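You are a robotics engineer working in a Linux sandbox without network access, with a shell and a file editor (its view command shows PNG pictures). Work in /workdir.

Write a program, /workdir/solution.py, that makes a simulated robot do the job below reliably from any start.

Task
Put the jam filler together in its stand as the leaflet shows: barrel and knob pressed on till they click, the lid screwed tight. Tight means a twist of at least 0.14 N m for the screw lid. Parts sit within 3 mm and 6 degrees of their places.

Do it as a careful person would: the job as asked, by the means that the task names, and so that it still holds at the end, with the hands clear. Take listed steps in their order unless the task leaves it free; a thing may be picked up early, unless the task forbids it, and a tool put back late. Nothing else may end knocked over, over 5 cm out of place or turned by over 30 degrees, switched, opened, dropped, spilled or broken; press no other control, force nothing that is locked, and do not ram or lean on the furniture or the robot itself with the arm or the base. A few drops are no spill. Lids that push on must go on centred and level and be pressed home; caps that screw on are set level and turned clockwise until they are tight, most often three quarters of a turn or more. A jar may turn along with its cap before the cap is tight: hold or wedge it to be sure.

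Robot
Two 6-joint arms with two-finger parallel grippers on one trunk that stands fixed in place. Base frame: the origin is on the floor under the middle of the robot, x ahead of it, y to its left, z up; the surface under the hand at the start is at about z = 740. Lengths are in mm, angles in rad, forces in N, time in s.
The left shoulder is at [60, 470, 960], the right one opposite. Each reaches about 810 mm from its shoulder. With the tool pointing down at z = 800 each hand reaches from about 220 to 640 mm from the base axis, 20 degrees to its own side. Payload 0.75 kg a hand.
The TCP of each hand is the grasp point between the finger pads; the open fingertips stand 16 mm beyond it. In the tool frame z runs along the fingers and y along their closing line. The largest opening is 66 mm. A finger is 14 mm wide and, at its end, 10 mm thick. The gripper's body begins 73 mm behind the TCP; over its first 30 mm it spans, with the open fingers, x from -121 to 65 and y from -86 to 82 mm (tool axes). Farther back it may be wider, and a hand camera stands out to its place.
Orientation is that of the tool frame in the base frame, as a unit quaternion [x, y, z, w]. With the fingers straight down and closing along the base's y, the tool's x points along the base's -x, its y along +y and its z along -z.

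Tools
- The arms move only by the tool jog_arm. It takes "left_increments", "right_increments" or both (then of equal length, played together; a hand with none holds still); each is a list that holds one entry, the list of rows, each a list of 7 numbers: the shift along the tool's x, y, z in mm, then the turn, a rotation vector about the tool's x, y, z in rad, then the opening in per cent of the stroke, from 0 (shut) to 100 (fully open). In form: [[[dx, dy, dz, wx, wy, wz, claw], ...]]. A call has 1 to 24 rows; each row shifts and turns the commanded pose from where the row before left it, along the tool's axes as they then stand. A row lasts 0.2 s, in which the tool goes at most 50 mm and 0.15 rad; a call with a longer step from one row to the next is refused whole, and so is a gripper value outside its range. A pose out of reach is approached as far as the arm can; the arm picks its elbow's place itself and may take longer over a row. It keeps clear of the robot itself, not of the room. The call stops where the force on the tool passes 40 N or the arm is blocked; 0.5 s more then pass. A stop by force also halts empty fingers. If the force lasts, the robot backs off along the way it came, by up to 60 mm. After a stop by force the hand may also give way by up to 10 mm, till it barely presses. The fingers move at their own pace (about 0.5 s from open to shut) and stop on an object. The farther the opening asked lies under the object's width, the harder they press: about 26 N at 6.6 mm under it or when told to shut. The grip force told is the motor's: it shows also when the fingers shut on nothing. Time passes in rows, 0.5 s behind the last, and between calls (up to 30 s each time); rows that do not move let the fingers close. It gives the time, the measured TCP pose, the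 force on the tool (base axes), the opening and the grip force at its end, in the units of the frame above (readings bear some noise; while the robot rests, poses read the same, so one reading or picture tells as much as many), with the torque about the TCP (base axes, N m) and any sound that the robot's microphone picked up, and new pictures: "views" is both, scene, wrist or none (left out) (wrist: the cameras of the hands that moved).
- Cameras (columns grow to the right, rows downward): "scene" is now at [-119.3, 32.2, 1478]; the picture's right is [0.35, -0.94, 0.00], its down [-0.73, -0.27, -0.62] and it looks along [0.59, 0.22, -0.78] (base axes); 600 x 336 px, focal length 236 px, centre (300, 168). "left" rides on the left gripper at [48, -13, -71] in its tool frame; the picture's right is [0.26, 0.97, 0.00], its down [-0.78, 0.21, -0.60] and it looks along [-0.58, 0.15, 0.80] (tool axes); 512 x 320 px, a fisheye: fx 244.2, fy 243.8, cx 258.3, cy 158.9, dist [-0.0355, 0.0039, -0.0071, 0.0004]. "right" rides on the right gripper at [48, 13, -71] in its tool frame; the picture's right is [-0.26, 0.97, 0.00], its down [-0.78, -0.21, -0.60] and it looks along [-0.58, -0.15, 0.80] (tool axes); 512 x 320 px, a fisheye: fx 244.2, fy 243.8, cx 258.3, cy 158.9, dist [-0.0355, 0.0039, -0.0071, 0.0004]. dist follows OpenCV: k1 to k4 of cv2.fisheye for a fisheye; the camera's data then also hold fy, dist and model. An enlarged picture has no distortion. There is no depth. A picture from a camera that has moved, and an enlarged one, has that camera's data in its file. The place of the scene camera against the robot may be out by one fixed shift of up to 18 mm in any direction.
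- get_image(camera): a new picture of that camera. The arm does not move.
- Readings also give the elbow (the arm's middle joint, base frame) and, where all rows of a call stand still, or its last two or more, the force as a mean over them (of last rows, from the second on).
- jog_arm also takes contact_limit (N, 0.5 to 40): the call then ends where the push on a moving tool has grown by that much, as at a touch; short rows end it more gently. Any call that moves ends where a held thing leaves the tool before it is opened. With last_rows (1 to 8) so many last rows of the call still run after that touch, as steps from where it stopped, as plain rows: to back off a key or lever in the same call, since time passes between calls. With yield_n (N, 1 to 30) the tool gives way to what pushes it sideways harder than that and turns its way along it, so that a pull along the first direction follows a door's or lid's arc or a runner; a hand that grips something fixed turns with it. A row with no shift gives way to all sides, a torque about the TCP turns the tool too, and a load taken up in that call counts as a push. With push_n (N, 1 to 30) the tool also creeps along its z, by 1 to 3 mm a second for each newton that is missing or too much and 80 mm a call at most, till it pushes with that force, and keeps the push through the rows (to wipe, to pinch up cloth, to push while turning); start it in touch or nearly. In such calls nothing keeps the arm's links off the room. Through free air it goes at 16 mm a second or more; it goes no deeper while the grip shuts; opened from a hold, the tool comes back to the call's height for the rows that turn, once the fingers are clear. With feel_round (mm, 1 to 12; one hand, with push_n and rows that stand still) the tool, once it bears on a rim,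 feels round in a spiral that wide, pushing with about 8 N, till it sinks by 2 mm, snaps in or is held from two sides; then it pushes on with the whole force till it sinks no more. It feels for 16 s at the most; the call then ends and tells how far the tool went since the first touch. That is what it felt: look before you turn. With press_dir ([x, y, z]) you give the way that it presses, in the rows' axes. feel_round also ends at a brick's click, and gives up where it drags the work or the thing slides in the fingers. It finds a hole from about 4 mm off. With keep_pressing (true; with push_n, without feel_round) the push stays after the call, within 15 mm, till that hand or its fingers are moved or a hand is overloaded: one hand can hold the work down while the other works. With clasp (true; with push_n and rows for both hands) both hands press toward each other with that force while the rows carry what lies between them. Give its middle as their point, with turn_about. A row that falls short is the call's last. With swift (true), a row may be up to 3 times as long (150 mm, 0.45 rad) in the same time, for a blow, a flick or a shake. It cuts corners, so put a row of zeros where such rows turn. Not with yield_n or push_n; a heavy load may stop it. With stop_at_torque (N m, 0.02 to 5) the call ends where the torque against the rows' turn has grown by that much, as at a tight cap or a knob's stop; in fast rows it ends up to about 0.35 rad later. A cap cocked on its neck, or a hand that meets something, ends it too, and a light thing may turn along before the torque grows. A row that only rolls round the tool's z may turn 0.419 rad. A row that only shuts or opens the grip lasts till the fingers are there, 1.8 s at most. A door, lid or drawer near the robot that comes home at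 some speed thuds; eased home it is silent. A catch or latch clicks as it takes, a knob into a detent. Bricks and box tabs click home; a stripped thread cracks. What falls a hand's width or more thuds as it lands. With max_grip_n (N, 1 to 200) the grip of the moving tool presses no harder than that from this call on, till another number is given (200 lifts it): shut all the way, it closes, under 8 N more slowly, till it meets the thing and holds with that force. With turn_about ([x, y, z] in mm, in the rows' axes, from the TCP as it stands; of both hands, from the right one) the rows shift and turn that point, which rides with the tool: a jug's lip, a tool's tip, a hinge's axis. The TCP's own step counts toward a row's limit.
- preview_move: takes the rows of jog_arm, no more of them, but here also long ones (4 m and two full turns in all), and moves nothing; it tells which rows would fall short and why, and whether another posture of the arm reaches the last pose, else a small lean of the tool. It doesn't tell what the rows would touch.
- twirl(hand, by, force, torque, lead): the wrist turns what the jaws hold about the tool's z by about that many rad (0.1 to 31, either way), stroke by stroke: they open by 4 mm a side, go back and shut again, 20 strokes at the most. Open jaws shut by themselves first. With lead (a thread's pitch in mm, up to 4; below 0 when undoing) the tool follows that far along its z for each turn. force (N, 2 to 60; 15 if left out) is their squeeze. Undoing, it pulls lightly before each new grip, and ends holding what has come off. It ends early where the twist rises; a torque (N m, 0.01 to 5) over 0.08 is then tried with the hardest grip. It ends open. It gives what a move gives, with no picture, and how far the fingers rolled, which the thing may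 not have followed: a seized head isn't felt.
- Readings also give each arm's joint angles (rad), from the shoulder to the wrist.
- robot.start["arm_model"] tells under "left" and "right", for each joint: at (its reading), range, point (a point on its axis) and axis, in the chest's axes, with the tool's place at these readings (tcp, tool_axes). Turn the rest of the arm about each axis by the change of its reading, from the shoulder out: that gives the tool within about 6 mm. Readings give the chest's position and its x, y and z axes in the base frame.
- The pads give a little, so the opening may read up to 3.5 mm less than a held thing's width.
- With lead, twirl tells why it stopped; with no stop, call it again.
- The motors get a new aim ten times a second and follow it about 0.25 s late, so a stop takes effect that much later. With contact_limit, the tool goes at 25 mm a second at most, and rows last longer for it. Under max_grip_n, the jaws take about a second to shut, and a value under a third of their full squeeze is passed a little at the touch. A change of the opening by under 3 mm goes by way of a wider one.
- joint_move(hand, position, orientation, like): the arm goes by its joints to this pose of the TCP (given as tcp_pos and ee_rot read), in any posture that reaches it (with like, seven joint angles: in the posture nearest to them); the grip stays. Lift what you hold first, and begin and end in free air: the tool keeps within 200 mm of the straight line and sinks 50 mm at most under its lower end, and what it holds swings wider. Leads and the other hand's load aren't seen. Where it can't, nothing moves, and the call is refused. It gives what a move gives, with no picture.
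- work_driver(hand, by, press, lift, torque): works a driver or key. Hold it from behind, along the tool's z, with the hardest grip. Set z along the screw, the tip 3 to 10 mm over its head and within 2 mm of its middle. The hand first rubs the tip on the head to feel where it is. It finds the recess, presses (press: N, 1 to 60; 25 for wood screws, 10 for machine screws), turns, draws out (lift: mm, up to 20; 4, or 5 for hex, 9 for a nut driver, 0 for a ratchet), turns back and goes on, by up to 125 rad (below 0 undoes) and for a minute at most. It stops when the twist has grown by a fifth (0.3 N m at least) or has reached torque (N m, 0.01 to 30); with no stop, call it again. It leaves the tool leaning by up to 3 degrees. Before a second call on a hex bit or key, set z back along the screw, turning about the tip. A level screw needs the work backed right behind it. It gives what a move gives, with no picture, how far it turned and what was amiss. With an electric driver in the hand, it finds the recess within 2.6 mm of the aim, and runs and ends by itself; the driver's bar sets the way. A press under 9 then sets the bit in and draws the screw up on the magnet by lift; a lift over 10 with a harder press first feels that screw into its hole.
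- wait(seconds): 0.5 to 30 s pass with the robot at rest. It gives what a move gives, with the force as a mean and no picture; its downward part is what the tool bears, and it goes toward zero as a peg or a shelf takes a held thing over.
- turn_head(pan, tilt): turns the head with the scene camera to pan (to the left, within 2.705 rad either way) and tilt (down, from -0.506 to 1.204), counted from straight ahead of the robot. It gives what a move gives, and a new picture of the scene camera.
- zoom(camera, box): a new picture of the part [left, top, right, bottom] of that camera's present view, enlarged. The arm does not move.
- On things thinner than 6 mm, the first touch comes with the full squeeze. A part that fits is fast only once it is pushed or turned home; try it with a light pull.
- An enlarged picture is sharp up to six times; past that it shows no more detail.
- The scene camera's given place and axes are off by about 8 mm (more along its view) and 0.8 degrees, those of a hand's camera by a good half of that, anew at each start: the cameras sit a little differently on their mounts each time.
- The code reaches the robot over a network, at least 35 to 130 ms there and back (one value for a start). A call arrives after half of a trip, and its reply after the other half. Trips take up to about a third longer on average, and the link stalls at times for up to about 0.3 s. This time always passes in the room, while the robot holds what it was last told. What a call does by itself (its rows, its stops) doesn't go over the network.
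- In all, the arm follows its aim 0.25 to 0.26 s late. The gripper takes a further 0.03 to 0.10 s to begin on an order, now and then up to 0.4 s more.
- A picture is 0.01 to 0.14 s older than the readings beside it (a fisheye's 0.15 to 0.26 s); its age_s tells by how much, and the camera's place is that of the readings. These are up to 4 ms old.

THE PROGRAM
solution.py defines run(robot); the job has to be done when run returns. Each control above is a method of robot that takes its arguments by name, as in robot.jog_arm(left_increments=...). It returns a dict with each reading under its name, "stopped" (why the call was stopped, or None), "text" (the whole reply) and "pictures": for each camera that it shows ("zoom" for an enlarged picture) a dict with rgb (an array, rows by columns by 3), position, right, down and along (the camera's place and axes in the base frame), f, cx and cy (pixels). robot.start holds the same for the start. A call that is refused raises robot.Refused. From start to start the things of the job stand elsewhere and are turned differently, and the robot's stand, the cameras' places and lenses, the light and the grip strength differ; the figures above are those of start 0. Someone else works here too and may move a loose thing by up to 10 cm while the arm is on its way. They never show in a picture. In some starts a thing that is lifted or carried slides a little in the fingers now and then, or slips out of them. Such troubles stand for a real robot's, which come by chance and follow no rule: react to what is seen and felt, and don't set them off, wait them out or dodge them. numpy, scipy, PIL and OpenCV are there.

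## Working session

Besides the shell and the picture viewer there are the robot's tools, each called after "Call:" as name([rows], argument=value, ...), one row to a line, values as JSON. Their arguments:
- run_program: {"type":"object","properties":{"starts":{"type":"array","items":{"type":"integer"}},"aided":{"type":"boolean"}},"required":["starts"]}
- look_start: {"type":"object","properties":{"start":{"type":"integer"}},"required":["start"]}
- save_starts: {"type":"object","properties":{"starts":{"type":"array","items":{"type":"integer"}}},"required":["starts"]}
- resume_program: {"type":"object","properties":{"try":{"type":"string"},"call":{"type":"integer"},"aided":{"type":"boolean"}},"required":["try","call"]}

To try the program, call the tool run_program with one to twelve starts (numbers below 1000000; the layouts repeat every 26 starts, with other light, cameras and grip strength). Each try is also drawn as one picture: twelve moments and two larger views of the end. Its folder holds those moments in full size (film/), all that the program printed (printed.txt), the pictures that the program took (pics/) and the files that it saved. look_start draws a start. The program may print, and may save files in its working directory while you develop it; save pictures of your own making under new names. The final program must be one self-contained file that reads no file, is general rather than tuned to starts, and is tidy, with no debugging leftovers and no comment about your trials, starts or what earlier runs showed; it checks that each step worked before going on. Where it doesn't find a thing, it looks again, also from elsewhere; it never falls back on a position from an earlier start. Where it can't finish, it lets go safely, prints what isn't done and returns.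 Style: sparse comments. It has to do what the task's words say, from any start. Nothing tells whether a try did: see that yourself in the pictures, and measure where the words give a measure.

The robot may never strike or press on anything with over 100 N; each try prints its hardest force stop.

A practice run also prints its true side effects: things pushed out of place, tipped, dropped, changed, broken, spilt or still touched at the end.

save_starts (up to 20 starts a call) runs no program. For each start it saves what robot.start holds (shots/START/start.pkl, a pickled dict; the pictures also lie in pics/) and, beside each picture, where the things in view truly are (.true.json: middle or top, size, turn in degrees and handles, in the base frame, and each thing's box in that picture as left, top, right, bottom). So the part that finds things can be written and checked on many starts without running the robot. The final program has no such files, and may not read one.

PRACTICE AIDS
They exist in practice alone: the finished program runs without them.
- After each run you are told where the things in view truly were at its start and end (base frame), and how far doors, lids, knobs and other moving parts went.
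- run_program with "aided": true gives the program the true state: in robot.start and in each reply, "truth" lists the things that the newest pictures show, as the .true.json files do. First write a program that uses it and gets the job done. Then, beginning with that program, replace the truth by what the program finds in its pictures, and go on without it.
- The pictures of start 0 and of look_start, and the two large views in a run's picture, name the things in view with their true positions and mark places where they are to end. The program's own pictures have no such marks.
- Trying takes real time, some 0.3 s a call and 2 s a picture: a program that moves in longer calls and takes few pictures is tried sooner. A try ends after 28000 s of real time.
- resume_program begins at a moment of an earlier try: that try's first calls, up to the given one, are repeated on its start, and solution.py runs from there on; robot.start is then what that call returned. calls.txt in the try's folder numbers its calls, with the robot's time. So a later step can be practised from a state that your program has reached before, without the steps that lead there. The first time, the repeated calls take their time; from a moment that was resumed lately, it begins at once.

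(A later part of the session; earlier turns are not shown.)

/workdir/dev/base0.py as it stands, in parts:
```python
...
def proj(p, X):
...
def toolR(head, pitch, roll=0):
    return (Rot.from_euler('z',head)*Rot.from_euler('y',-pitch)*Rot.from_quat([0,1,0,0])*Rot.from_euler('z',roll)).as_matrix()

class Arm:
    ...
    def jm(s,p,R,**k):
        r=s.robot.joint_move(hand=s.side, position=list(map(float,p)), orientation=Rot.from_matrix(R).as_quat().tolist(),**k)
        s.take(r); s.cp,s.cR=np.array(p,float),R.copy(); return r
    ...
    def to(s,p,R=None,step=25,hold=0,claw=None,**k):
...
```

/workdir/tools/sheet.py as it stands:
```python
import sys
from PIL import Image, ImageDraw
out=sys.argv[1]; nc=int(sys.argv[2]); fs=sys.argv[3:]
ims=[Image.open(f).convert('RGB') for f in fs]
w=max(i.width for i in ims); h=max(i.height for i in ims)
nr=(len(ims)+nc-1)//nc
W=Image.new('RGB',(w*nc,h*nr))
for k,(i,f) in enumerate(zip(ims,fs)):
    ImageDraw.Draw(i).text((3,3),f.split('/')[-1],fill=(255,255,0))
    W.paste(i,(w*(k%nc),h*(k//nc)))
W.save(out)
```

Call:
run_program(starts=[2], aided=true)

```text
start 2: the program ran to its end; ended at 67 s after 77 calls; force stops 0; side effects: none; picture: runs/006_start2/film.png
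truly, at the start (base frame, mm): filler stand middle [344.0, 18.0, 782.0], turned -162.0 degrees; long nozzle middle [561.0, 303.0, 781.0], turned 37.0 degrees; piston middle [317.0, 232.0, 796.0], turned -161.0 degrees; stop collar middle [556.0, -51.0, 746.0], turned -162.0 degrees; barrel middle [558.0, 28.0, 780.0], turned 56.0 degrees; screw lid middle [306.0, 156.0, 751.0], turned -63.0 degrees; knob middle [526.0, 195.0, 760.0], turned 173.0 degrees; drying board middle [440.0, 250.0, 777.0], turned -90.0 degrees; filler leaflet middle [722.0, 106.0, 873.0], turned -91.0 degrees
truly, at the end (base frame, mm): filler stand middle [344.0, 18.0, 782.0], turned -162.0 degrees; long nozzle middle [561.0, 303.0, 781.0], turned 37.0 degrees; piston middle [317.0, 232.0, 796.0], turned -161.0 degrees; stop collar middle [556.0, -51.0, 746.0], turned -162.0 degrees; barrel middle [558.0, 28.0, 780.0], turned 56.0 degrees; screw lid middle [306.0, 156.0, 751.0], turned -63.0 degrees; knob middle [526.0, 195.0, 760.0], turned 173.0 degrees; filler leaflet middle [722.0, 106.0, 873.0], turned -91.0 degrees
.  956.] [ 418.  -152.1  939.7] [ -2.   -2.1 -16.3] [-1.5   1.77  0.13] [ 0.3  0.2 -0.6] 48.7
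2 -1 [ 420. -150.  955.] [ 418.3 -151.8  939.8] [ -1.7  -1.8 -15.2] [-1.46  1.66  0.13] [1.6 0.7 0.9] 49.5
2 -1 [ 420. -150.  954.] [ 418.3 -151.7  940.1] [ -1.7  -1.7 -13.9] [-1.31  1.59  0.13] [ 0.7  1.5 -0.2] 50.2
2 -1 [ 420. -150.  953.] [ 419.3 -150.7  940. ] [ -0.7  -0.7 -13. ] [-1.24  1.38  0.13] [3.4 3.2 0.3] 51.0
2 -1 [ 420. -150.  952.] [ 419.5 -150.5  939.8] [ -0.5  -0.5 -12.2] [-1.09  1.31  0.13] [3.  1.7 0.4] 51.8
2 -1 [ 420. -150.  951.] [ 419.7 -150.5  939.3] [ -0.3  -0.5 -11.7] [-1.05  1.2   0.13] [2.4 2.9 0.9] 52.6
2 -1 [ 420. -150.  950.] [ 419.8 -150.4  939.2] [ -0.2  -0.4 -10.8] [-1.01  1.1   0.13] [2.3 2.3 1.8] 53.3
2 -1 [ 420. -150.  949.] [ 420.1 -150.2  938.9] [  0.1  -0.2 -10.1] [-0.9   1.13  0.13] [1.7 2.4 0.9] 54.1
2 -1 [ 420. -150.  948.] [ 420.  -150.2  938.8] [ 0.  -0.2 -9.2] [-0.9   1.13  0.13] [2.6 2.3 1.5] 54.9
2 -1 [ 420. -150.  947.] [ 419.8 -150.4  937.2] [-0.2 -0.4 -9.8] [-0.9   1.13  0.13] [3.2 2.3 0.7] 55.7
2 -1 [ 420. -150.  946.] [ 419.3 -150.6  936.3] [-0.7 -0.6 -9.7] [-0.9   1.13  0.13] [2.5 1.6 0.6] 56.5
2 1 [ 420. -150.  947.] [ 419.2 -150.7  936.2] [ -0.8  -0.7 -10.8] [-0.9   1.13  0.13] [ 1.8  1.3 -0.2] 57.2
2 1 [ 420. -150.  948.] [ 419.2 -150.7  936.1] [ -0.8  -0.7 -11.9] [-0.9   1.13  0.13] [1.8 2.4 0.8] 58.0
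2 1 [ 420. -150.  949.] [ 419.  -150.7  936.1] [ -1.   -0.7 -12.9] [-0.9   1.13  0.13] [1.3 1.8 0. ] 58.8
2 1 [ 420. -150.  950.] [ 418.7 -151.   936.1] [ -1.3  -1.  -13.9] [-1.16  1.16  0.13] [-1.4 -0.9 -0.5] 59.6
wait [ 418.8 -150.9  936.5]
wait [ 418.7 -151.1  936.7]
wait [ 418.8 -151.1  936.9]
time: 67.3
left_tcp_pos: [300.5, 559.9, 1075.9]
left_ee_rot: [-0.001, 1.0, -0.004, -0.006]
left_contact_force: [0.5, -0.2, -0.1]
left_mean force: [0.57, 0.21, 0.02]
left_wrist_torque: [0.03, -0.02, 0.0]
left_opening: 65.7
left_gripper_force: 0.0
left_joint angles: [-0.361, -0.326, 0.0, 1.857, 0.003, 1.627, -0.36]
left_elbow: [24.6, 454.2, 1260.4]
right_tcp_pos: [418.8, -151.1, 936.9]
right_ee_rot: [-0.344, 0.939, -0.006, -0.013]
right_contact_force: [0.4, 0.3, -0.5]
right_mean force: [-0.05, 0.13, -0.59]
right_wrist_torque: [0.06, -0.04, 0.0]
right_opening: 66.0
right_gripper_force: 0.1
right_joint angles: [0.726, 0.483, 0.0, 1.293, 0.0, 1.393, 0.024]
right_elbow: [206.2, -343.6, 1194.2]
chest position: [0.1, -0.0, 960.1]
chest axes: [[1.0, 0.0, 0.0], [0.0, 1.0, 0.0], [0.0, 0.0, 1.0]]
head pan, tilt: [-0.194, 0.972]
```

```bash
cd /workdir; cat $(ls -d runs/* | tail -1)/printed.txt
```

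```text
/workdir/runs/006_start2 ['.link', 'solution.py', 'printed.txt', 'pics'] 2
(array([ -1.9,   0.2, -21.3]), array([-1.62,  2.09,  0.03])) [ 5.2  3.8 -0.1]
0 1 [ 421. -150.  950.] [ 418.3 -150.2  928.9] [ -2.7  -0.2 -21.1] [-1.58  1.99  0.13] [ 2.6  3.1 -0.3] 4.2
0 1 [ 422. -150.  950.] [ 418.8 -150.8  929.1] [ -3.2  -0.8 -20.9] [-1.58  1.99  0.13] [ 1.   0.8 -1.4] 5.0
0 1 [ 423. -150.  950.] [ 419.  -150.8  929.4] [ -4.   -0.8 -20.6] [-1.54  1.88  0.13] [-0.1  0.3 -1.8] 5.8
0 1 [ 424. -150.  950.] [ 420.1 -151.4  930.1] [ -3.9  -1.4 -19.9] [-1.39  1.81  0.13] [-1.7 -0.2 -1.6] 6.5
0 1 [ 425. -150.  950.] [ 421.5 -150.7  932.1] [ -3.5  -0.7 -17.9] [-1.31  1.59  0.13] [-1.8 -2.8 -1.6] 7.3
0 1 [ 426. -150.  950.] [ 421.9 -151.   932.4] [ -4.1  -1.  -17.6] [-1.21  1.63  0.13] [-2.  -1.6 -1.2] 8.1
0 1 [ 427. -150.  950.] [ 423.5 -150.2  935.2] [ -3.5  -0.2 -14.8] [-0.98  1.35  0.13] [-3.5 -2.9 -1.5] 8.9
0 1 [ 428. -150.  950.] [ 424.4 -150.8  936.1] [ -3.6  -0.8 -13.9] [-0.94  1.24  0.13] [-3.7 -1.8 -1.2] 9.7
0 -1 [ 427. -150.  950.] [ 424.6 -150.7  936.4] [ -2.4  -0.7 -13.6] [-0.94  1.24  0.13] [-1.7 -1.3 -1.9] 10.4
0 -1 [ 426. -150.  950.] [ 424.7 -150.7  936.5] [ -1.3  -0.7 -13.5] [-0.94  1.24  0.13] [-0.8 -1.1 -2.3] 11.2
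0 -1 [ 425. -150.  950.] [ 424.6 -150.7  936.5] [ -0.4  -0.7 -13.5] [-0.94  1.24  0.13] [3.4 2.7 1.4] 12.0
0 -1 [ 424. -150.  950.] [ 424.5 -150.8  936.4] [  0.5  -0.8 -13.6] [-0.94  1.24  0.13] [3.5 2.8 1.9] 12.8
0 -1 [ 423. -150.  950.] [ 423.4 -151.4  934.6] [  0.4  -1.4 -15.4] [-1.17  1.53  0.13] [4.  3.1 0.9] 13.6
0 -1 [ 422. -150.  950.] [ 422.1 -151.2  933.4] [  0.1  -1.2 -16.6] [-1.21  1.63  0.13] [4.4 3.6 1.4] 14.4
0 -1 [ 421. -150.  950.] [ 420.8 -152.   931. ] [ -0.2  -2.  -19. ] [-1.39  1.81  0.13] [5.1 3.4 0.5] 15.1
0 -1 [ 420. -150.  950.] [ 419.5 -151.7  930.2] [ -0.5  -1.7 -19.8] [-1.43  1.92  0.13] [6.  3.9 0.7] 15.9
0 -1 [ 419. -150.  950.] [ 419.3 -151.7  930.2] [  0.3  -1.7 -19.8] [-1.43  1.92  0.13] [ 5.6  4.3 -1. ] 16.7
0 -1 [ 418. -150.  950.] [ 417.6 -151.5  929.1] [ -0.4  -1.5 -20.9] [-1.58  1.99  0.13] [ 5.8  5.  -0.3] 17.5
0 -1 [ 417. -150.  950.] [ 416.3 -151.8  929. ] [ -0.7  -1.8 -21. ] [-1.62  2.09  0.03] [5.9 3.8 0.9] 18.2
0 -1 [ 416. -150.  950.] [ 415.8 -152.2  928.7] [ -0.2  -2.2 -21.3] [-1.62  2.09  0.03] [5.4 4.7 0.4] 19.0
0 1 [ 417. -150.  950.] [ 415.8 -152.3  928.7] [ -1.2  -2.3 -21.3] [-1.62  2.09  0.03] [ 2.9  1.2 -0.2] 19.8
0 1 [ 418. -150.  950.] [ 415.8 -152.2  928.9] [ -2.2  -2.2 -21.1] [-1.62  2.09  0.03] [ 0.5  1.5 -0.5] 20.6
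0 1 [ 419. -150.  950.] [ 415.9 -152.2  929.1] [ -3.1  -2.2 -20.9] [-1.58  1.99  0.13] [ 0.1  0.5 -1.7] 21.3
0 1 [ 420. -150.  950.] [ 417.  -151.4  931.1] [ -3.   -1.4 -18.9] [-1.35  1.7   0.13] [-2.1 -1.1 -1.8] 22.1
1 1 [ 420. -149.  950.] [ 417.1 -151.3  931.5] [ -2.9  -2.3 -18.5] [-1.35  1.7   0.13] [-1.6 -1.5 -2.1] 22.9
1 1 [ 420. -148.  950.] [ 417.5 -150.7  932.3] [ -2.5  -2.7 -17.7] [-1.21  1.63  0.13] [-2.2 -1.5 -1.9] 23.7
1 1 [ 420. -147.  950.] [ 418.2 -150.1  933.3] [ -1.8  -3.1 -16.7] [-1.17  1.53  0.13] [-1.5 -2.2 -1.1] 24.4
1 1 [ 420. -146.  950.] [ 417.8 -150.   934.3] [ -2.2  -4.  -15.7] [-1.17  1.53  0.13] [-1.6 -2.4 -1.5] 25.2
1 1 [ 420. -145.  950.] [ 417.8 -148.5  935.4] [ -2.2  -3.5 -14.6] [-0.98  1.35  0.03] [-3.1 -2.2 -1.9] 26.0
1 1 [ 420. -144.  950.] [ 418.2 -147.   937.2] [ -1.8  -3.  -12.8] [-0.94  1.24  0.13] [-3.4 -2.5 -1.2] 26.8
1 1 [ 420. -143.  950.] [ 418.2 -145.9  938.7] [ -1.8  -2.9 -11.3] [-0.76  1.07  0.03] [-2.9 -3.2 -1.8] 27.6
1 1 [ 420. -142.  950.] [ 418.1 -145.1  939.9] [ -1.9  -3.1 -10.1] [-0.82  0.92  0.03] [-4.6 -2.5 -1.8] 28.3
1 -1 [ 420. -143.  950.] [ 418.2 -144.6  940.8] [-1.8 -1.6 -9.2] [-0.82  0.92  0.03] [-3.9 -2.7 -1.5] 29.1
1 -1 [ 420. -144.  950.] [ 418.2 -144.6  940.9] [-1.8 -0.6 -9.1] [-0.82  0.92  0.03] [-0.2 -0.7  0.1] 29.9
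1 -1 [ 420. -145.  950.] [ 418.3 -144.6  940.8] [-1.7  0.4 -9.2] [-0.82  0.92  0.03] [ 0.  -1.2 -0.1] 30.7
1 -1 [ 420. -146.  950.] [ 418.3 -144.7  940.8] [-1.7  1.3 -9.2] [-0.82  0.92  0.03] [1.2 0.9 0.3] 31.4
1 -1 [ 420. -147.  950.] [ 418.  -145.7  939.8] [ -2.    1.3 -10.2] [-0.86  1.03  0.03] [3.  2.5 1.1] 32.2
1 -1 [ 420. -148.  950.] [ 417.9 -146.8  938.4] [ -2.1   1.2 -11.6] [-0.9   1.13  0.03] [2.4 3.2 0.8] 33.0
1 -1 [ 420. -149.  950.] [ 418.7 -147.9  938.1] [ -1.3   1.1 -11.9] [-1.05  1.2   0.03] [1.8 2.1 0.4] 33.8
1 -1 [ 420. -150.  950.] [ 417.9 -149.3  936.4] [ -2.1   0.7 -13.6] [-1.13  1.42  0.03] [4.1 3.8 0.6] 34.6
1 -1 [ 420. -151.  950.] [ 418.5 -150.3  935.8] [ -1.5   0.7 -14.2] [-1.27  1.49  0.03] [3.9 3.1 0.8] 35.4
1 -1 [ 420. -152.  950.] [ 418.2 -151.   934.2] [ -1.8   1.  -15.8] [-1.27  1.49  0.03] [4.  3.5 1.5] 36.2
1 -1 [ 420. -153.  950.] [ 418.8 -152.   934. ] [ -1.2   1.  -16. ] [-1.27  1.49  0.03] [3.2 3.2 0.6] 36.9
1 -1 [ 420. -154.  950.] [ 418.3 -152.8  933. ] [ -1.7   1.2 -17. ] [-1.35  1.7   0.03] [3.7 5.1 0.9] 37.7
1 1 [ 420. -153.  950.] [ 418.3 -153.   933. ] [ -1.7   0.  -17. ] [-1.35  1.7   0.03] [3.  2.9 0.2] 38.5
1 1 [ 420. -152.  950.] [ 418.3 -153.   933. ] [ -1.7  -1.  -17. ] [-1.35  1.7   0.03] [ 1.2  0.6 -0.4] 39.3
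1 1 [ 420. -151.  950.] [ 418.3 -153.   933.2] [ -1.7  -2.  -16.8] [-1.35  1.7   0.03] [-0.4 -0.9 -1. ] 40.1
1 1 [ 420. -150.  950.] [ 417.9 -152.4  933.4] [ -2.1  -2.4 -16.6] [-1.35  1.7   0.03] [-0.2 -1.2 -2.2] 40.9
2 1 [ 420. -150.  951.] [ 417.7 -152.6  933.5] [ -2.3  -2.6 -17.5] [-1.35  1.7   0.03] [-2.  -1.2 -1.1] 41.7
2 1 [ 420. -150.  952.] [ 417.7 -152.5  933.8] [ -2.3  -2.5 -18.2] [-1.35  1.7   0.03] [-1.9 -0.6 -1.7] 42.4
2 1 [ 420. -150.  953.] [ 417.7 -152.5  934.4] [ -2.3  -2.5 -18.6] [-1.5   1.77  0.03] [-1.4 -1.8 -2.5] 43.2
2 1 [ 420. -150.  954.] [ 417.6 -152.6  934.8] [ -2.4  -2.6 -19.2] [-1.5   1.77  0.13] [-3.  -1.7 -2.5] 44.0
2 1 [ 420. -150.  955.] [ 417.9 -152.4  936.9] [ -2.1  -2.4 -18.1] [-1.5   1.77  0.13] [-1.8 -0.8 -1.8] 44.8
2 1 [ 420. -150.  956.] [ 417.7 -152.5  937.4] [ -2.3  -2.5 -18.6] [-1.54  1.88  0.13] [-1.9 -1.6 -2.1] 45.5
2 1 [ 420. -150.  957.] [ 417.9 -152.   938.9] [ -2.1  -2.  -18.1] [-1.5   1.77  0.03] [-1.9 -2.8 -1.8] 46.3
2 1 [ 420. -150.  958.] [ 417.9 -152.3  939.3] [ -2.1  -2.3 -18.7] [-1.54  1.88  0.13] [-0.8 -0.6 -2.2] 47.1
2 -1 [ 420. -150.  957.] [ 418.  -152.2  939.6] [ -2.   -2.2 -17.4] [-1.5   1.77  0.13] [ 0.  -0.6 -0.8] 47.9
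2 -1 [ 420. -150.  956.] [ 418.  -152.1  939.7] [ -2.   -2.1 -16.3] [-1.5   1.77  0.13] [ 0.3  0.2 -0.6] 48.7
2 -1 [ 420. -150.  955.] [ 418.3 -151.8  939.8] [ -1.7  -1.8 -15.2] [-1.46  1.66  0.13] [1.6 0.7 0.9] 49.5
2 -1 [ 420. -150.  954.] [ 418.3 -151.7  940.1] [ -1.7  -1.7 -13.9] [-1.31  1.59  0.13] [ 0.7  1.5 -0.2] 50.2
2 -1 [ 420. -150.  953.] [ 419.3 -150.7  940. ] [ -0.7  -0.7 -13. ] [-1.24  1.38  0.13] [3.4 3.2 0.3] 51.0
2 -1 [ 420. -150.  952.] [ 419.5 -150.5  939.8] [ -0.5  -0.5 -12.2] [-1.09  1.31  0.13] [3.  1.7 0.4] 51.8
2 -1 [ 420. -150.  951.] [ 419.7 -150.5  939.3] [ -0.3  -0.5 -11.7] [-1.05  1.2   0.13] [2.4 2.9 0.9] 52.6
2 -1 [ 420. -150.  950.] [ 419.8 -150.4  939.2] [ -0.2  -0.4 -10.8] [-1.01  1.1   0.13] [2.3 2.3 1.8] 53.3
2 -1 [ 420. -150.  949.] [ 420.1 -150.2  938.9] [  0.1  -0.2 -10.1] [-0.9   1.13  0.13] [1.7 2.4 0.9] 54.1
2 -1 [ 420. -150.  948.] [ 420.  -150.2  938.8] [ 0.  -0.2 -9.2] [-0.9   1.13  0.13] [2.6 2.3 1.5] 54.9
2 -1 [ 420. -150.  947.] [ 419.8 -150.4  937.2] [-0.2 -0.4 -9.8] [-0.9   1.13  0.13] [3.2 2.3 0.7] 55.7
2 -1 [ 420. -150.  946.] [ 419.3 -150.6  936.3] [-0.7 -0.6 -9.7] [-0.9   1.13  0.13] [2.5 1.6 0.6] 56.5
2 1 [ 420. -150.  947.] [ 419.2 -150.7  936.2] [ -0.8  -0.7 -10.8] [-0.9   1.13  0.13] [ 1.8  1.3 -0.2] 57.2
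2 1 [ 420. -150.  948.] [ 419.2 -150.7  936.1] [ -0.8  -0.7 -11.9] [-0.9   1.13  0.13] [1.8 2.4 0.8] 58.0
2 1 [ 420. -150.  949.] [ 419.  -150.7  936.1] [ -1.   -0.7 -12.9] [-0.9   1.13  0.13] [1.3 1.8 0. ] 58.8
2 1 [ 420. -150.  950.] [ 418.7 -151.   936.1] [ -1.3  -1.  -13.9] [-1.16  1.16  0.13] [-1.4 -0.9 -0.5] 59.6
wait [ 418.8 -150.9  936.5]
wait [ 418.7 -151.1  936.7]
wait [ 418.8 -151.1  936.9]
time: 67.3
left_tcp_pos: [300.5, 559.9, 1075.9]
left_ee_rot: [-0.001, 1.0, -0.004, -0.006]
left_contact_force: [0.5, -0.2, -0.1]
left_mean force: [0.57, 0.21, 0.02]
left_wrist_torque: [0.03, -0.02, 0.0]
left_opening: 65.7
left_gripper_force: 0.0
left_joint angles: [-0.361, -0.326, 0.0, 1.857, 0.003, 1.627, -0.36]
left_elbow: [24.6, 454.2, 1260.4]
right_tcp_pos: [418.8, -151.1, 936.9]
right_ee_rot: [-0.344, 0.939, -0.006, -0.013]
right_contact_force: [0.4, 0.3, -0.5]
right_mean force: [-0.05, 0.13, -0.59]
right_wrist_torque: [0.06, -0.04, 0.0]
right_opening: 66.0
right_gripper_force: 0.1
right_joint angles: [0.726, 0.483, 0.0, 1.293, 0.0, 1.393, 0.024]
right_elbow: [206.2, -343.6, 1194.2]
chest position: [0.1, -0.0, 960.1]
chest axes: [[1.0, 0.0, 0.0], [0.0, 1.0, 0.0], [0.0, 0.0, 1.0]]
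head pan, tilt: [-0.194, 0.972]
```

```bash
cd /workdir; cat >> dev/base0.py <<'E'

LOG=open('log.txt','a')
def log(*a):
    print(*a,file=LOG,flush=True)
def camof(arm):
    sg=1 if arm.side=='left' else -1
    c=np.array([48,-13*sg,-71.]); A=np.array([[0.26*sg,0.97,0],[-0.78,0.21*sg,-0.6],[-0.58,0.15*sg,0.8]])
    return dict(position=arm.p+arm.R@c,right=arm.R@A[0],down=arm.R@A[1],along=arm.R@A[2],f=244.2,fy=243.8,cx=258.3,cy=158.9,dist=[-0.0355,0.0039,-0.0071,0.0004],model='fisheye')
def snap(robot,arm,X,rad):
    c=camof(arm); u,v=proj(c,X)[0]; h=244*rad/np.linalg.norm(X-c['position'])
    z=robot.zoom(camera=arm.side,box=[int(max(0,u-h)),int(max(0,v-h)),int(min(512,u+h)),int(min(320,v+h))])
    return z
E
cat > /tmp/e.py <<'E'
def run(robot):
    L=Arm(robot,'left'); R=Arm(robot,'right')
    T={t['name']:np.array(t['centre']) for t in robot.start['truth']}
    log(T)
    R.jm([300,-560,1080],toolR(0,0))
    def side(arm,name,X,rad,head,pitch,d,z):
        p=X-d*np.array([np.cos(head),np.sin(head),0]); p[2]=z
        Rm=toolR(head,pitch)
        arm.jm([p[0],p[1],950],Rm)
        arm.to(p,Rm); arm.to(arm.cp+(p-arm.p))
        for r in rad:
            zz=snap(robot,arm,X+[0,0,r[0]],r[1]); log(name,arm.p,zz['text'])
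        arm.to([p[0],p[1],950],Rm)
    side(L,'nozzle',T['long nozzle'],[(0,55),(22,35)],-0.1,0.95,70,810)
    side(L,'knob',T['knob'],[(0,30)],-0.3,0.95,70,790)
    side(L,'barrel',T['barrel'],[(0,55),(30,35)],-0.7,0.95,70,810)
    for n,h in (('piston',-0.75),('screw lid',-0.9)):
        side(L,n,T[n],[(0,70),(40,25),(-40,30)] if n=='piston' else [(0,40)],h+0.9*(n!='piston'),0.95,60,830 if n=='piston' else 790)
    L.jm([300,560,1080],toolR(0,0))
    side(R,'collar',T['stop collar'],[(0,25)],0.7,0.95,70,790)
    side(R,'stand',T['filler stand'],[(0,90),(30,45)],1.05,0.95,120,830)
    side(R,'stand',T['filler stand'],[(0,100),(30,45)],1.05,0.0,-20,900)
E
cat dev/base0.py /tmp/e.py > solution.py
```

```text
(no output)
```

Call:
run_program(starts=[2], aided=true)

```text
start 2: the program crashed; ended at 53 s after 43 calls; force stops 0; side effects: none; picture: runs/007_start2/film.png
truly, at the start (base frame, mm): filler stand middle [344.0, 18.0, 782.0], turned -162.0 degrees; long nozzle middle [561.0, 303.0, 781.0], turned 37.0 degrees; piston middle [317.0, 232.0, 796.0], turned -161.0 degrees; stop collar middle [556.0, -51.0, 746.0], turned -162.0 degrees; barrel middle [558.0, 28.0, 780.0], turned 56.0 degrees; screw lid middle [306.0, 156.0, 751.0], turned -63.0 degrees; knob middle [526.0, 195.0, 760.0], turned 173.0 degrees; drying board middle [440.0, 250.0, 777.0], turned -90.0 degrees; filler leaflet middle [722.0, 106.0, 873.0], turned -91.0 degrees
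truly, at the end (base frame, mm): filler stand middle [344.0, 18.0, 782.0], turned -162.0 degrees; long nozzle middle [561.0, 303.0, 781.0], turned 37.0 degrees; piston middle [319.0, 232.0, 796.0], turned -166.0 degrees; stop collar middle [556.0, -51.0, 746.0], turned -162.0 degrees; barrel middle [558.0, 28.0, 780.0], turned 56.0 degrees; screw lid middle [306.0, 156.0, 751.0], turned -63.0 degrees; knob middle [521.0, 203.0, 760.0], turned 174.0 degrees; drying board middle [434.0, 256.0, 777.0], turned -89.0 degrees
Traceback (most recent call last):
  File "solution.py", line 80, in run
    side(R,'stand',T['filler stand'],[(0,100),(30,45)],1.05,0.0,-20,900)
    ~~~~^^^^^^^^^^^^^^^^^^^^^^^^^^^^^^^^^^^^^^^^^^^^^^^^^^^^^^^^^^^^^^^^
  File "solution.py", line 67, in side
    arm.jm([p[0],p[1],950],Rm)
    ~~~~~~^^^^^^^^^^^^^^^^^^^^
  File "solution.py", line 28, in jm
    r=s.robot.joint_move(hand=s.side, position=list(map(float,p)), orientation=Rot.from_matrix(R).as_quat().tolist(),**k)
Refused: it found no way there; nothing moved
```

```bash
cd /workdir; d=$(ls -d runs/* | tail -1); cat $d/log.txt; python3 - <<E
import glob
from PIL import Image
for f in sorted(glob.glob('$d/pics/*zoom.png')):
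    Image.open(f).rotate(180).save('/tmp/r_'+f.split('/')[-1])
E
python3 tools/sheet.py /tmp/a.png 4 /tmp/r_*zoom.png; rm /tmp/r_*
```

```text
{'filler stand': array([344.,  18., 782.]), 'long nozzle': array([561., 303., 781.]), 'piston': array([317., 232., 796.]), 'stop collar': array([556., -51., 746.]), 'barrel': array([558.,  28., 780.]), 'screw lid': array([306., 156., 751.]), 'knob': array([526., 195., 760.]), 'drying board': array([440., 250., 777.]), 'filler leaflet': array([722., 106., 873.])}
nozzle [497.3 306.8 819.2] 2.32 times; it has an f, cx and cy of its own
nozzle [497.3 306.8 819.2] 4.18 times; it has an f, cx and cy of its own
knob [468.9 206.  819.3] 3.98 times; it has an f, cx and cy of its own
barrel [504.8  73.6 902.8] 3.07 times; it has an f, cx and cy of its own
barrel [504.8  73.6 902.8] 4.50 times; it has an f, cx and cy of its own
piston [274.9 271.7 832. ] 1.66 times; it has an f, cx and cy of its own
piston [274.9 271.7 832. ] 5.81 times; it has an f, cx and cy of its own
piston [274.9 271.7 832. ] 4.54 times; it has an f, cx and cy of its own
screw lid [246.2 157.6 841.3] 3.68 times; it has an f, cx and cy of its own
collar [502.2 -96.7 786.5] 6.09 times; it has an f, cx and cy of its own
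stand [283.9 -86.9 828.3] 1.88 times; it has an f, cx and cy of its own
stand [283.9 -86.9 828.3] 4.53 times; it has an f, cx and cy of its own
```

View /tmp/a.png

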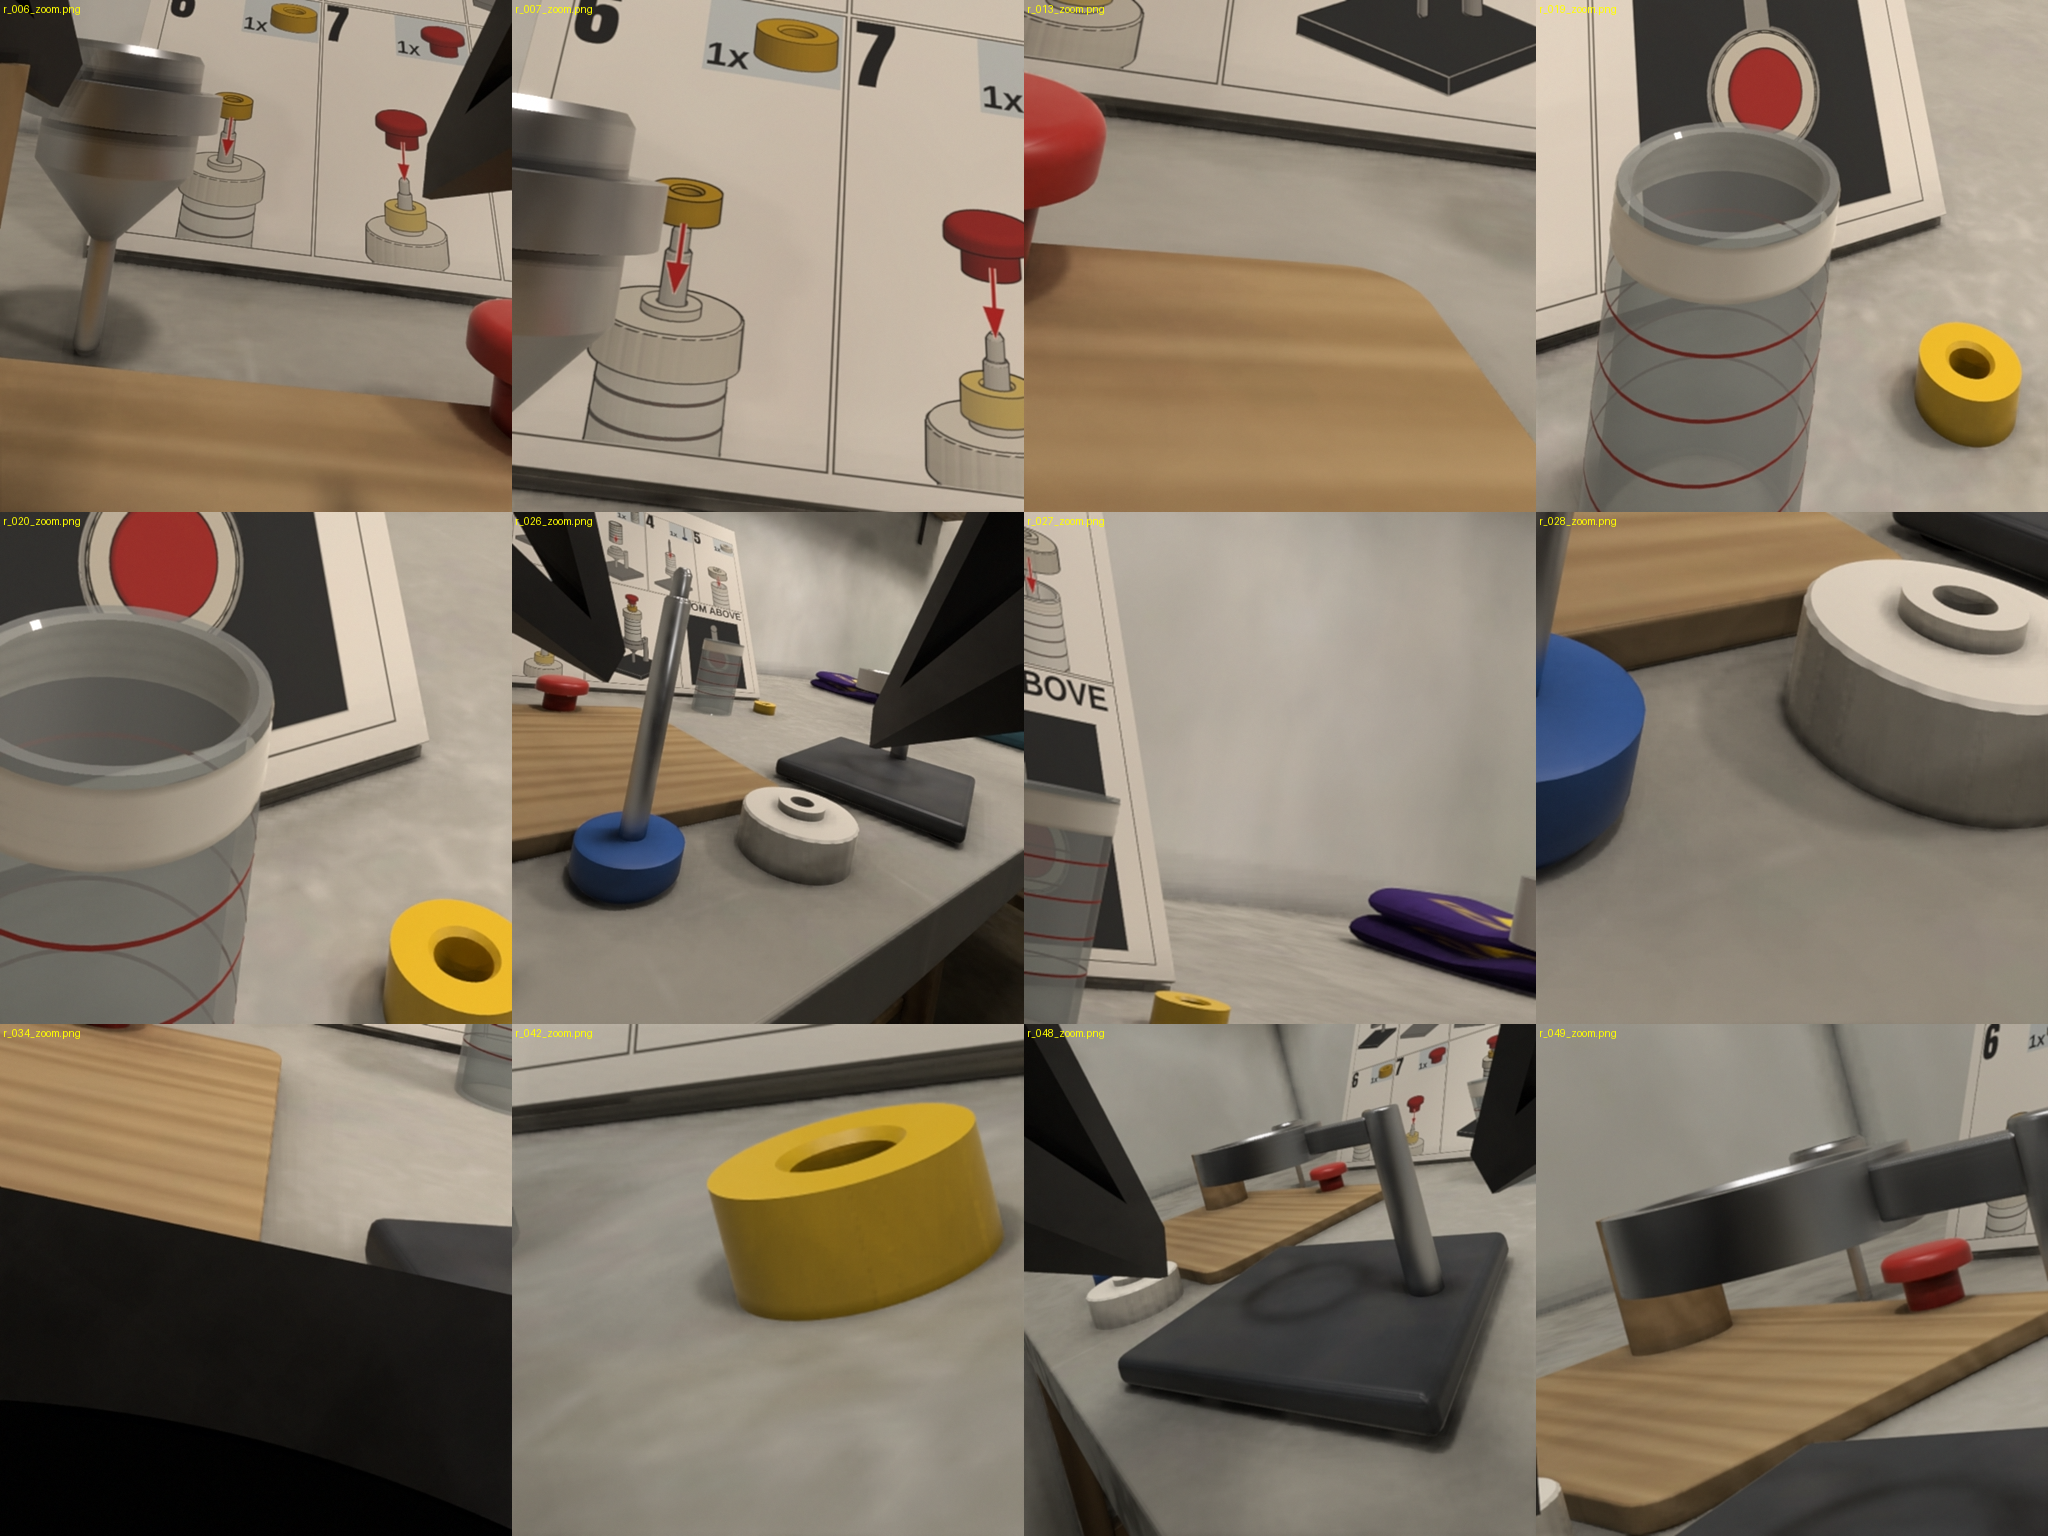

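View /tmp/a.png

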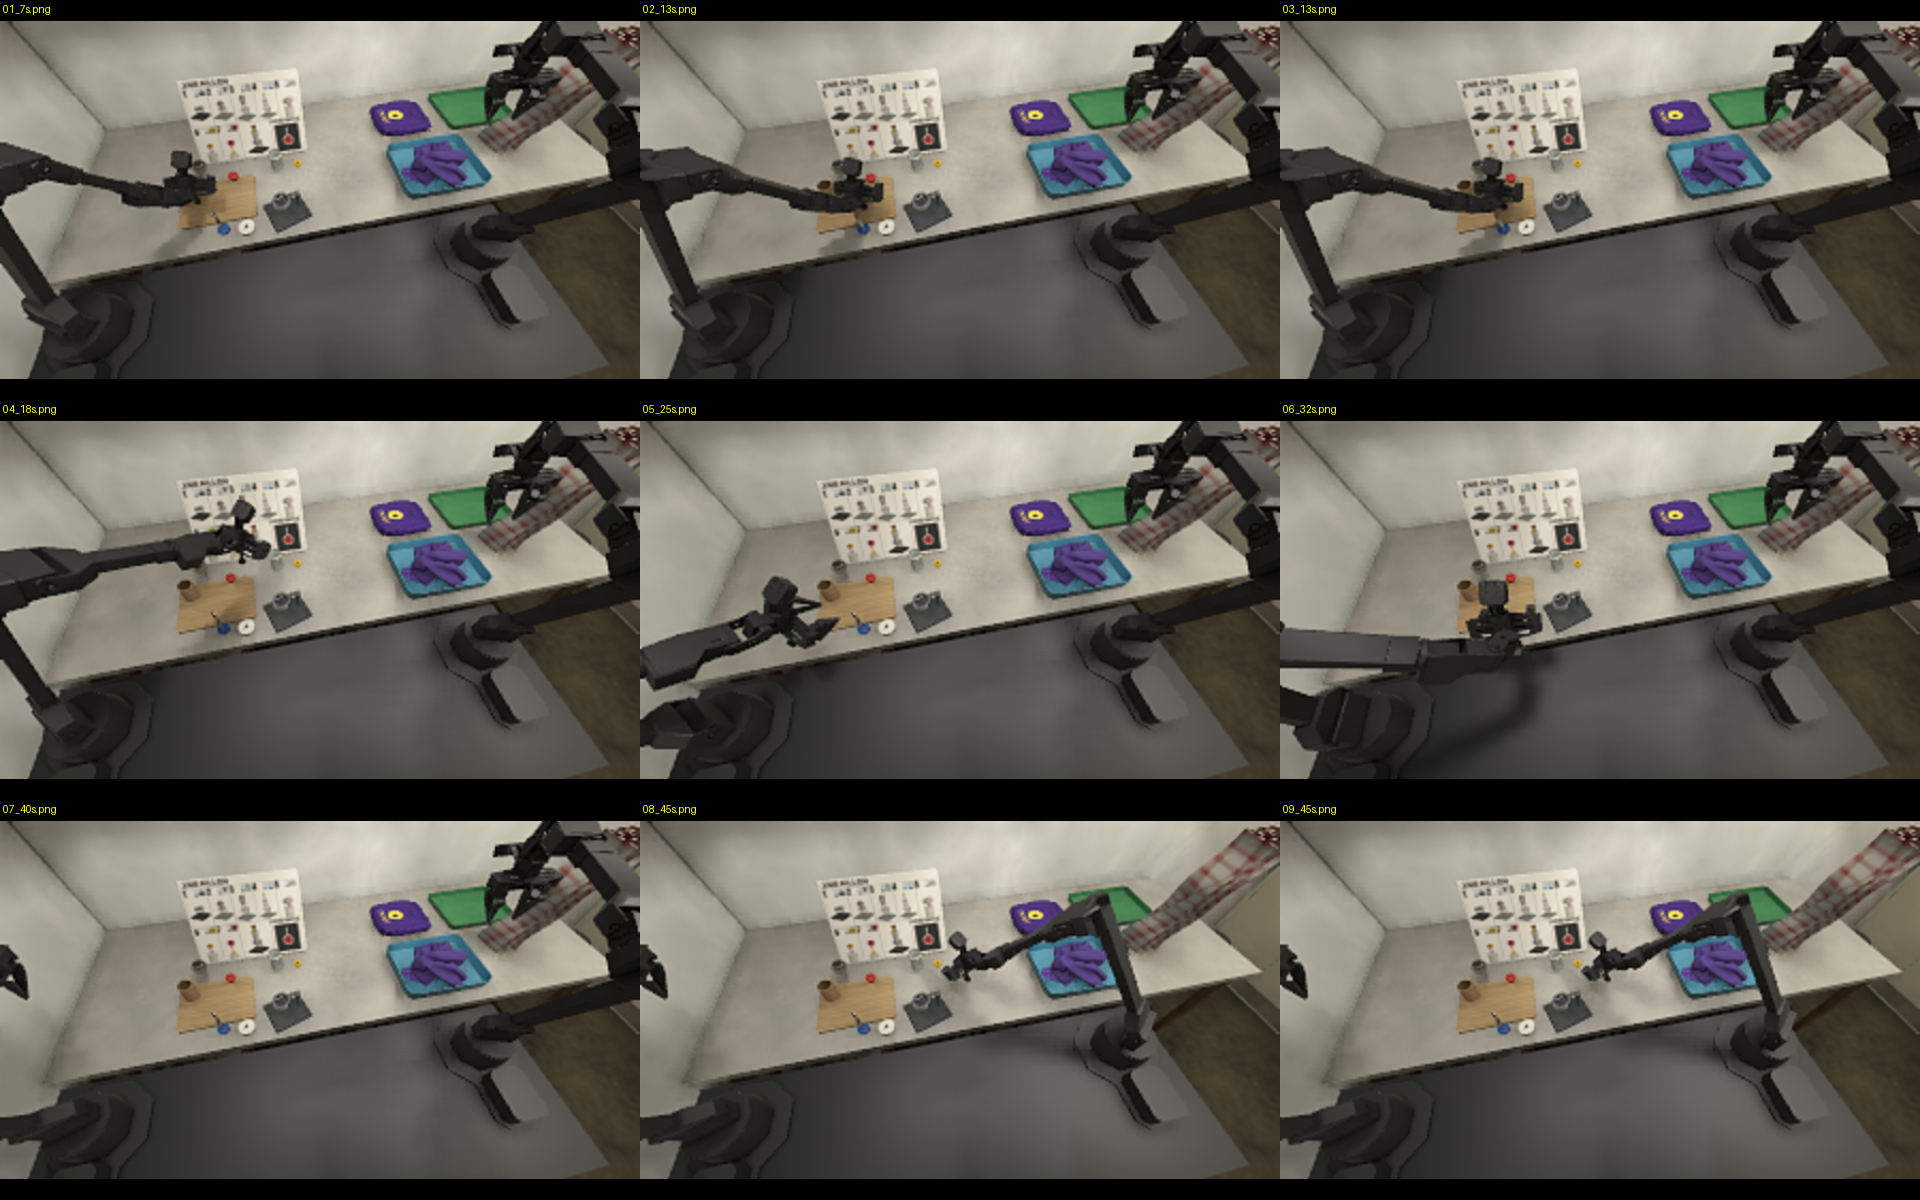

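```bash
cd /workdir; cat >> dev/base0.py <<'E'

UP=np.hypot(300,60); UPA=np.arctan2(60,300); FORE=300.; HAND=199.7
def rz(a): c,s=np.cos(a),np.sin(a); return np.array([[c,-s,0],[s,c,0],[0,0,1]])
def ry(a): c,s=np.cos(a),np.sin(a); return np.array([[c,0,s],[0,1,0],[-s,0,c]])
def sh(side): return np.array([60,470 if side=='left' else -470,960.])
def fk(side,q):
    H=rz(q[0]); E=sh(side)+H@ry(q[1]+UPA)@[0,0,UP]; Rf=H@ry(q[1]+q[2]); W=E+Rf[:,2]*FORE
    R=Rf@rz(q[3])@ry(q[4])@rz(q[5]); return W+R[:,2]*HAND,R
def ik(side,p,R):
    W=p-R[:,2]*HAND-sh(side); h=np.arctan2(W[1],W[0]); r=np.hypot(W[0],W[1]); d=np.hypot(r,W[2])
    c=(d*d-UP*UP-FORE*FORE)/(2*UP*FORE)
    if abs(c)>1: return None
    e=np.arccos(c); a=np.arctan2(r,W[2])-np.arctan2(FORE*np.sin(e),UP+FORE*np.cos(e))
    q2=a-UPA; q3=e+UPA; M=(rz(h)@ry(q2+q3)).T@R
    return np.array([h,q2,q3,np.arctan2(M[1,2],M[0,2]),np.arccos(np.clip(M[2,2],-1,1)),np.arctan2(M[2,1],-M[2,0])])
def qread(arm):
    q=arm.q[[0,1,3,4,5,6]].copy()
    if arm.side=='left': q[[0,3,5]]*=-1
    return q
E
cat > /tmp/e.py <<'E'
def run(robot):
    L=Arm(robot,'left'); R=Arm(robot,'right')
    L.jm([300,560,1080],toolR(0,0))
    out=[]
    for P,Rm in (([450,-150,950],toolR(0.68,0.4)),([350,-300,950],toolR(0.5,0.0)),([570,-50,930],toolR(0.68,0.6))):
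        R.jm(P,Rm)
        q0=ik('right',np.array(P,float),Rm)
        seq=list(range(1,7))+list(range(5,-7,-1))+list(range(-5,1))
        for k in seq:
            q=q0+k*np.array([0.004,0.01,0.01,0.01,0.01,0.01])
            R.to(*fk('right',q))
            out.append(np.r_[q,qread(R),ik('right',R.p,R.R),R.F,R.T])
    np.save('hyst.npy',out)
E
cat dev/base0.py /tmp/e.py > solution.py
```

```text
(no output)
```

Call:
run_program(starts=[2,5])

```text
start 2: the program ran to its end; ended at 63 s after 76 calls; force stops 0; side effects: none; picture: runs/008_start2/film.png
truly, at the start (base frame, mm): filler stand middle [344.0, 18.0, 782.0], turned -162.0 degrees; long nozzle middle [561.0, 303.0, 781.0], turned 37.0 degrees; piston middle [317.0, 232.0, 796.0], turned -161.0 degrees; stop collar middle [556.0, -51.0, 746.0], turned -162.0 degrees; barrel middle [558.0, 28.0, 780.0], turned 56.0 degrees; screw lid middle [306.0, 156.0, 751.0], turned -63.0 degrees; knob middle [526.0, 195.0, 760.0], turned 173.0 degrees; drying board middle [440.0, 250.0, 777.0], turned -90.0 degrees; filler leaflet middle [722.0, 106.0, 873.0], turned -91.0 degrees
truly, at the end (base frame, mm): filler stand middle [344.0, 18.0, 782.0], turned -162.0 degrees; long nozzle middle [561.0, 303.0, 781.0], turned 37.0 degrees; piston middle [317.0, 232.0, 796.0], turned -161.0 degrees; stop collar middle [556.0, -51.0, 746.0], turned -162.0 degrees; barrel middle [483.0, 78.0, 780.0], turned 56.0 degrees; screw lid middle [306.0, 156.0, 751.0], turned -63.0 degrees; knob middle [526.0, 195.0, 760.0], turned 173.0 degrees; filler leaflet middle [722.0, 106.0, 873.0], turned -91.0 degrees; drying board middle [440.0, 250.0, 777.0], turned -90.0 degrees

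start 5: the program ran to its end; ended at 64 s after 76 calls; force stops 0; side effects: none; picture: runs/008_start5/film.png
truly, at the start (base frame, mm): filler stand middle [522.0, -222.0, 782.0], turned -113.0 degrees; long nozzle middle [496.0, 152.0, 790.0], turned 34.0 degrees; piston middle [593.0, 177.0, 796.0], turned 144.0 degrees; stop collar middle [538.0, 2.0, 746.0], turned -146.0 degrees; barrel middle [436.0, 385.0, 780.0], turned -16.0 degrees; screw lid middle [312.0, 216.0, 751.0], turned 32.0 degrees; knob middle [375.0, 129.0, 760.0], turned 140.0 degrees; drying board middle [440.0, 200.0, 777.0], turned -90.0 degrees
truly, at the end (base frame, mm): filler stand middle [522.0, -222.0, 782.0], turned -113.0 degrees; long nozzle middle [496.0, 152.0, 790.0], turned 34.0 degrees; piston middle [593.0, 177.0, 796.0], turned 144.0 degrees; stop collar middle [538.0, 2.0, 746.0], turned -146.0 degrees; barrel middle [436.0, 385.0, 780.0], turned -16.0 degrees; screw lid middle [312.0, 216.0, 751.0], turned 32.0 degrees; knob middle [375.0, 129.0, 760.0], turned 140.0 degrees; filler leaflet middle [745.0, 35.0, 873.0], turned -92.0 degrees; drying board middle [440.0, 200.0, 777.0], turned -90.0 degrees
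```

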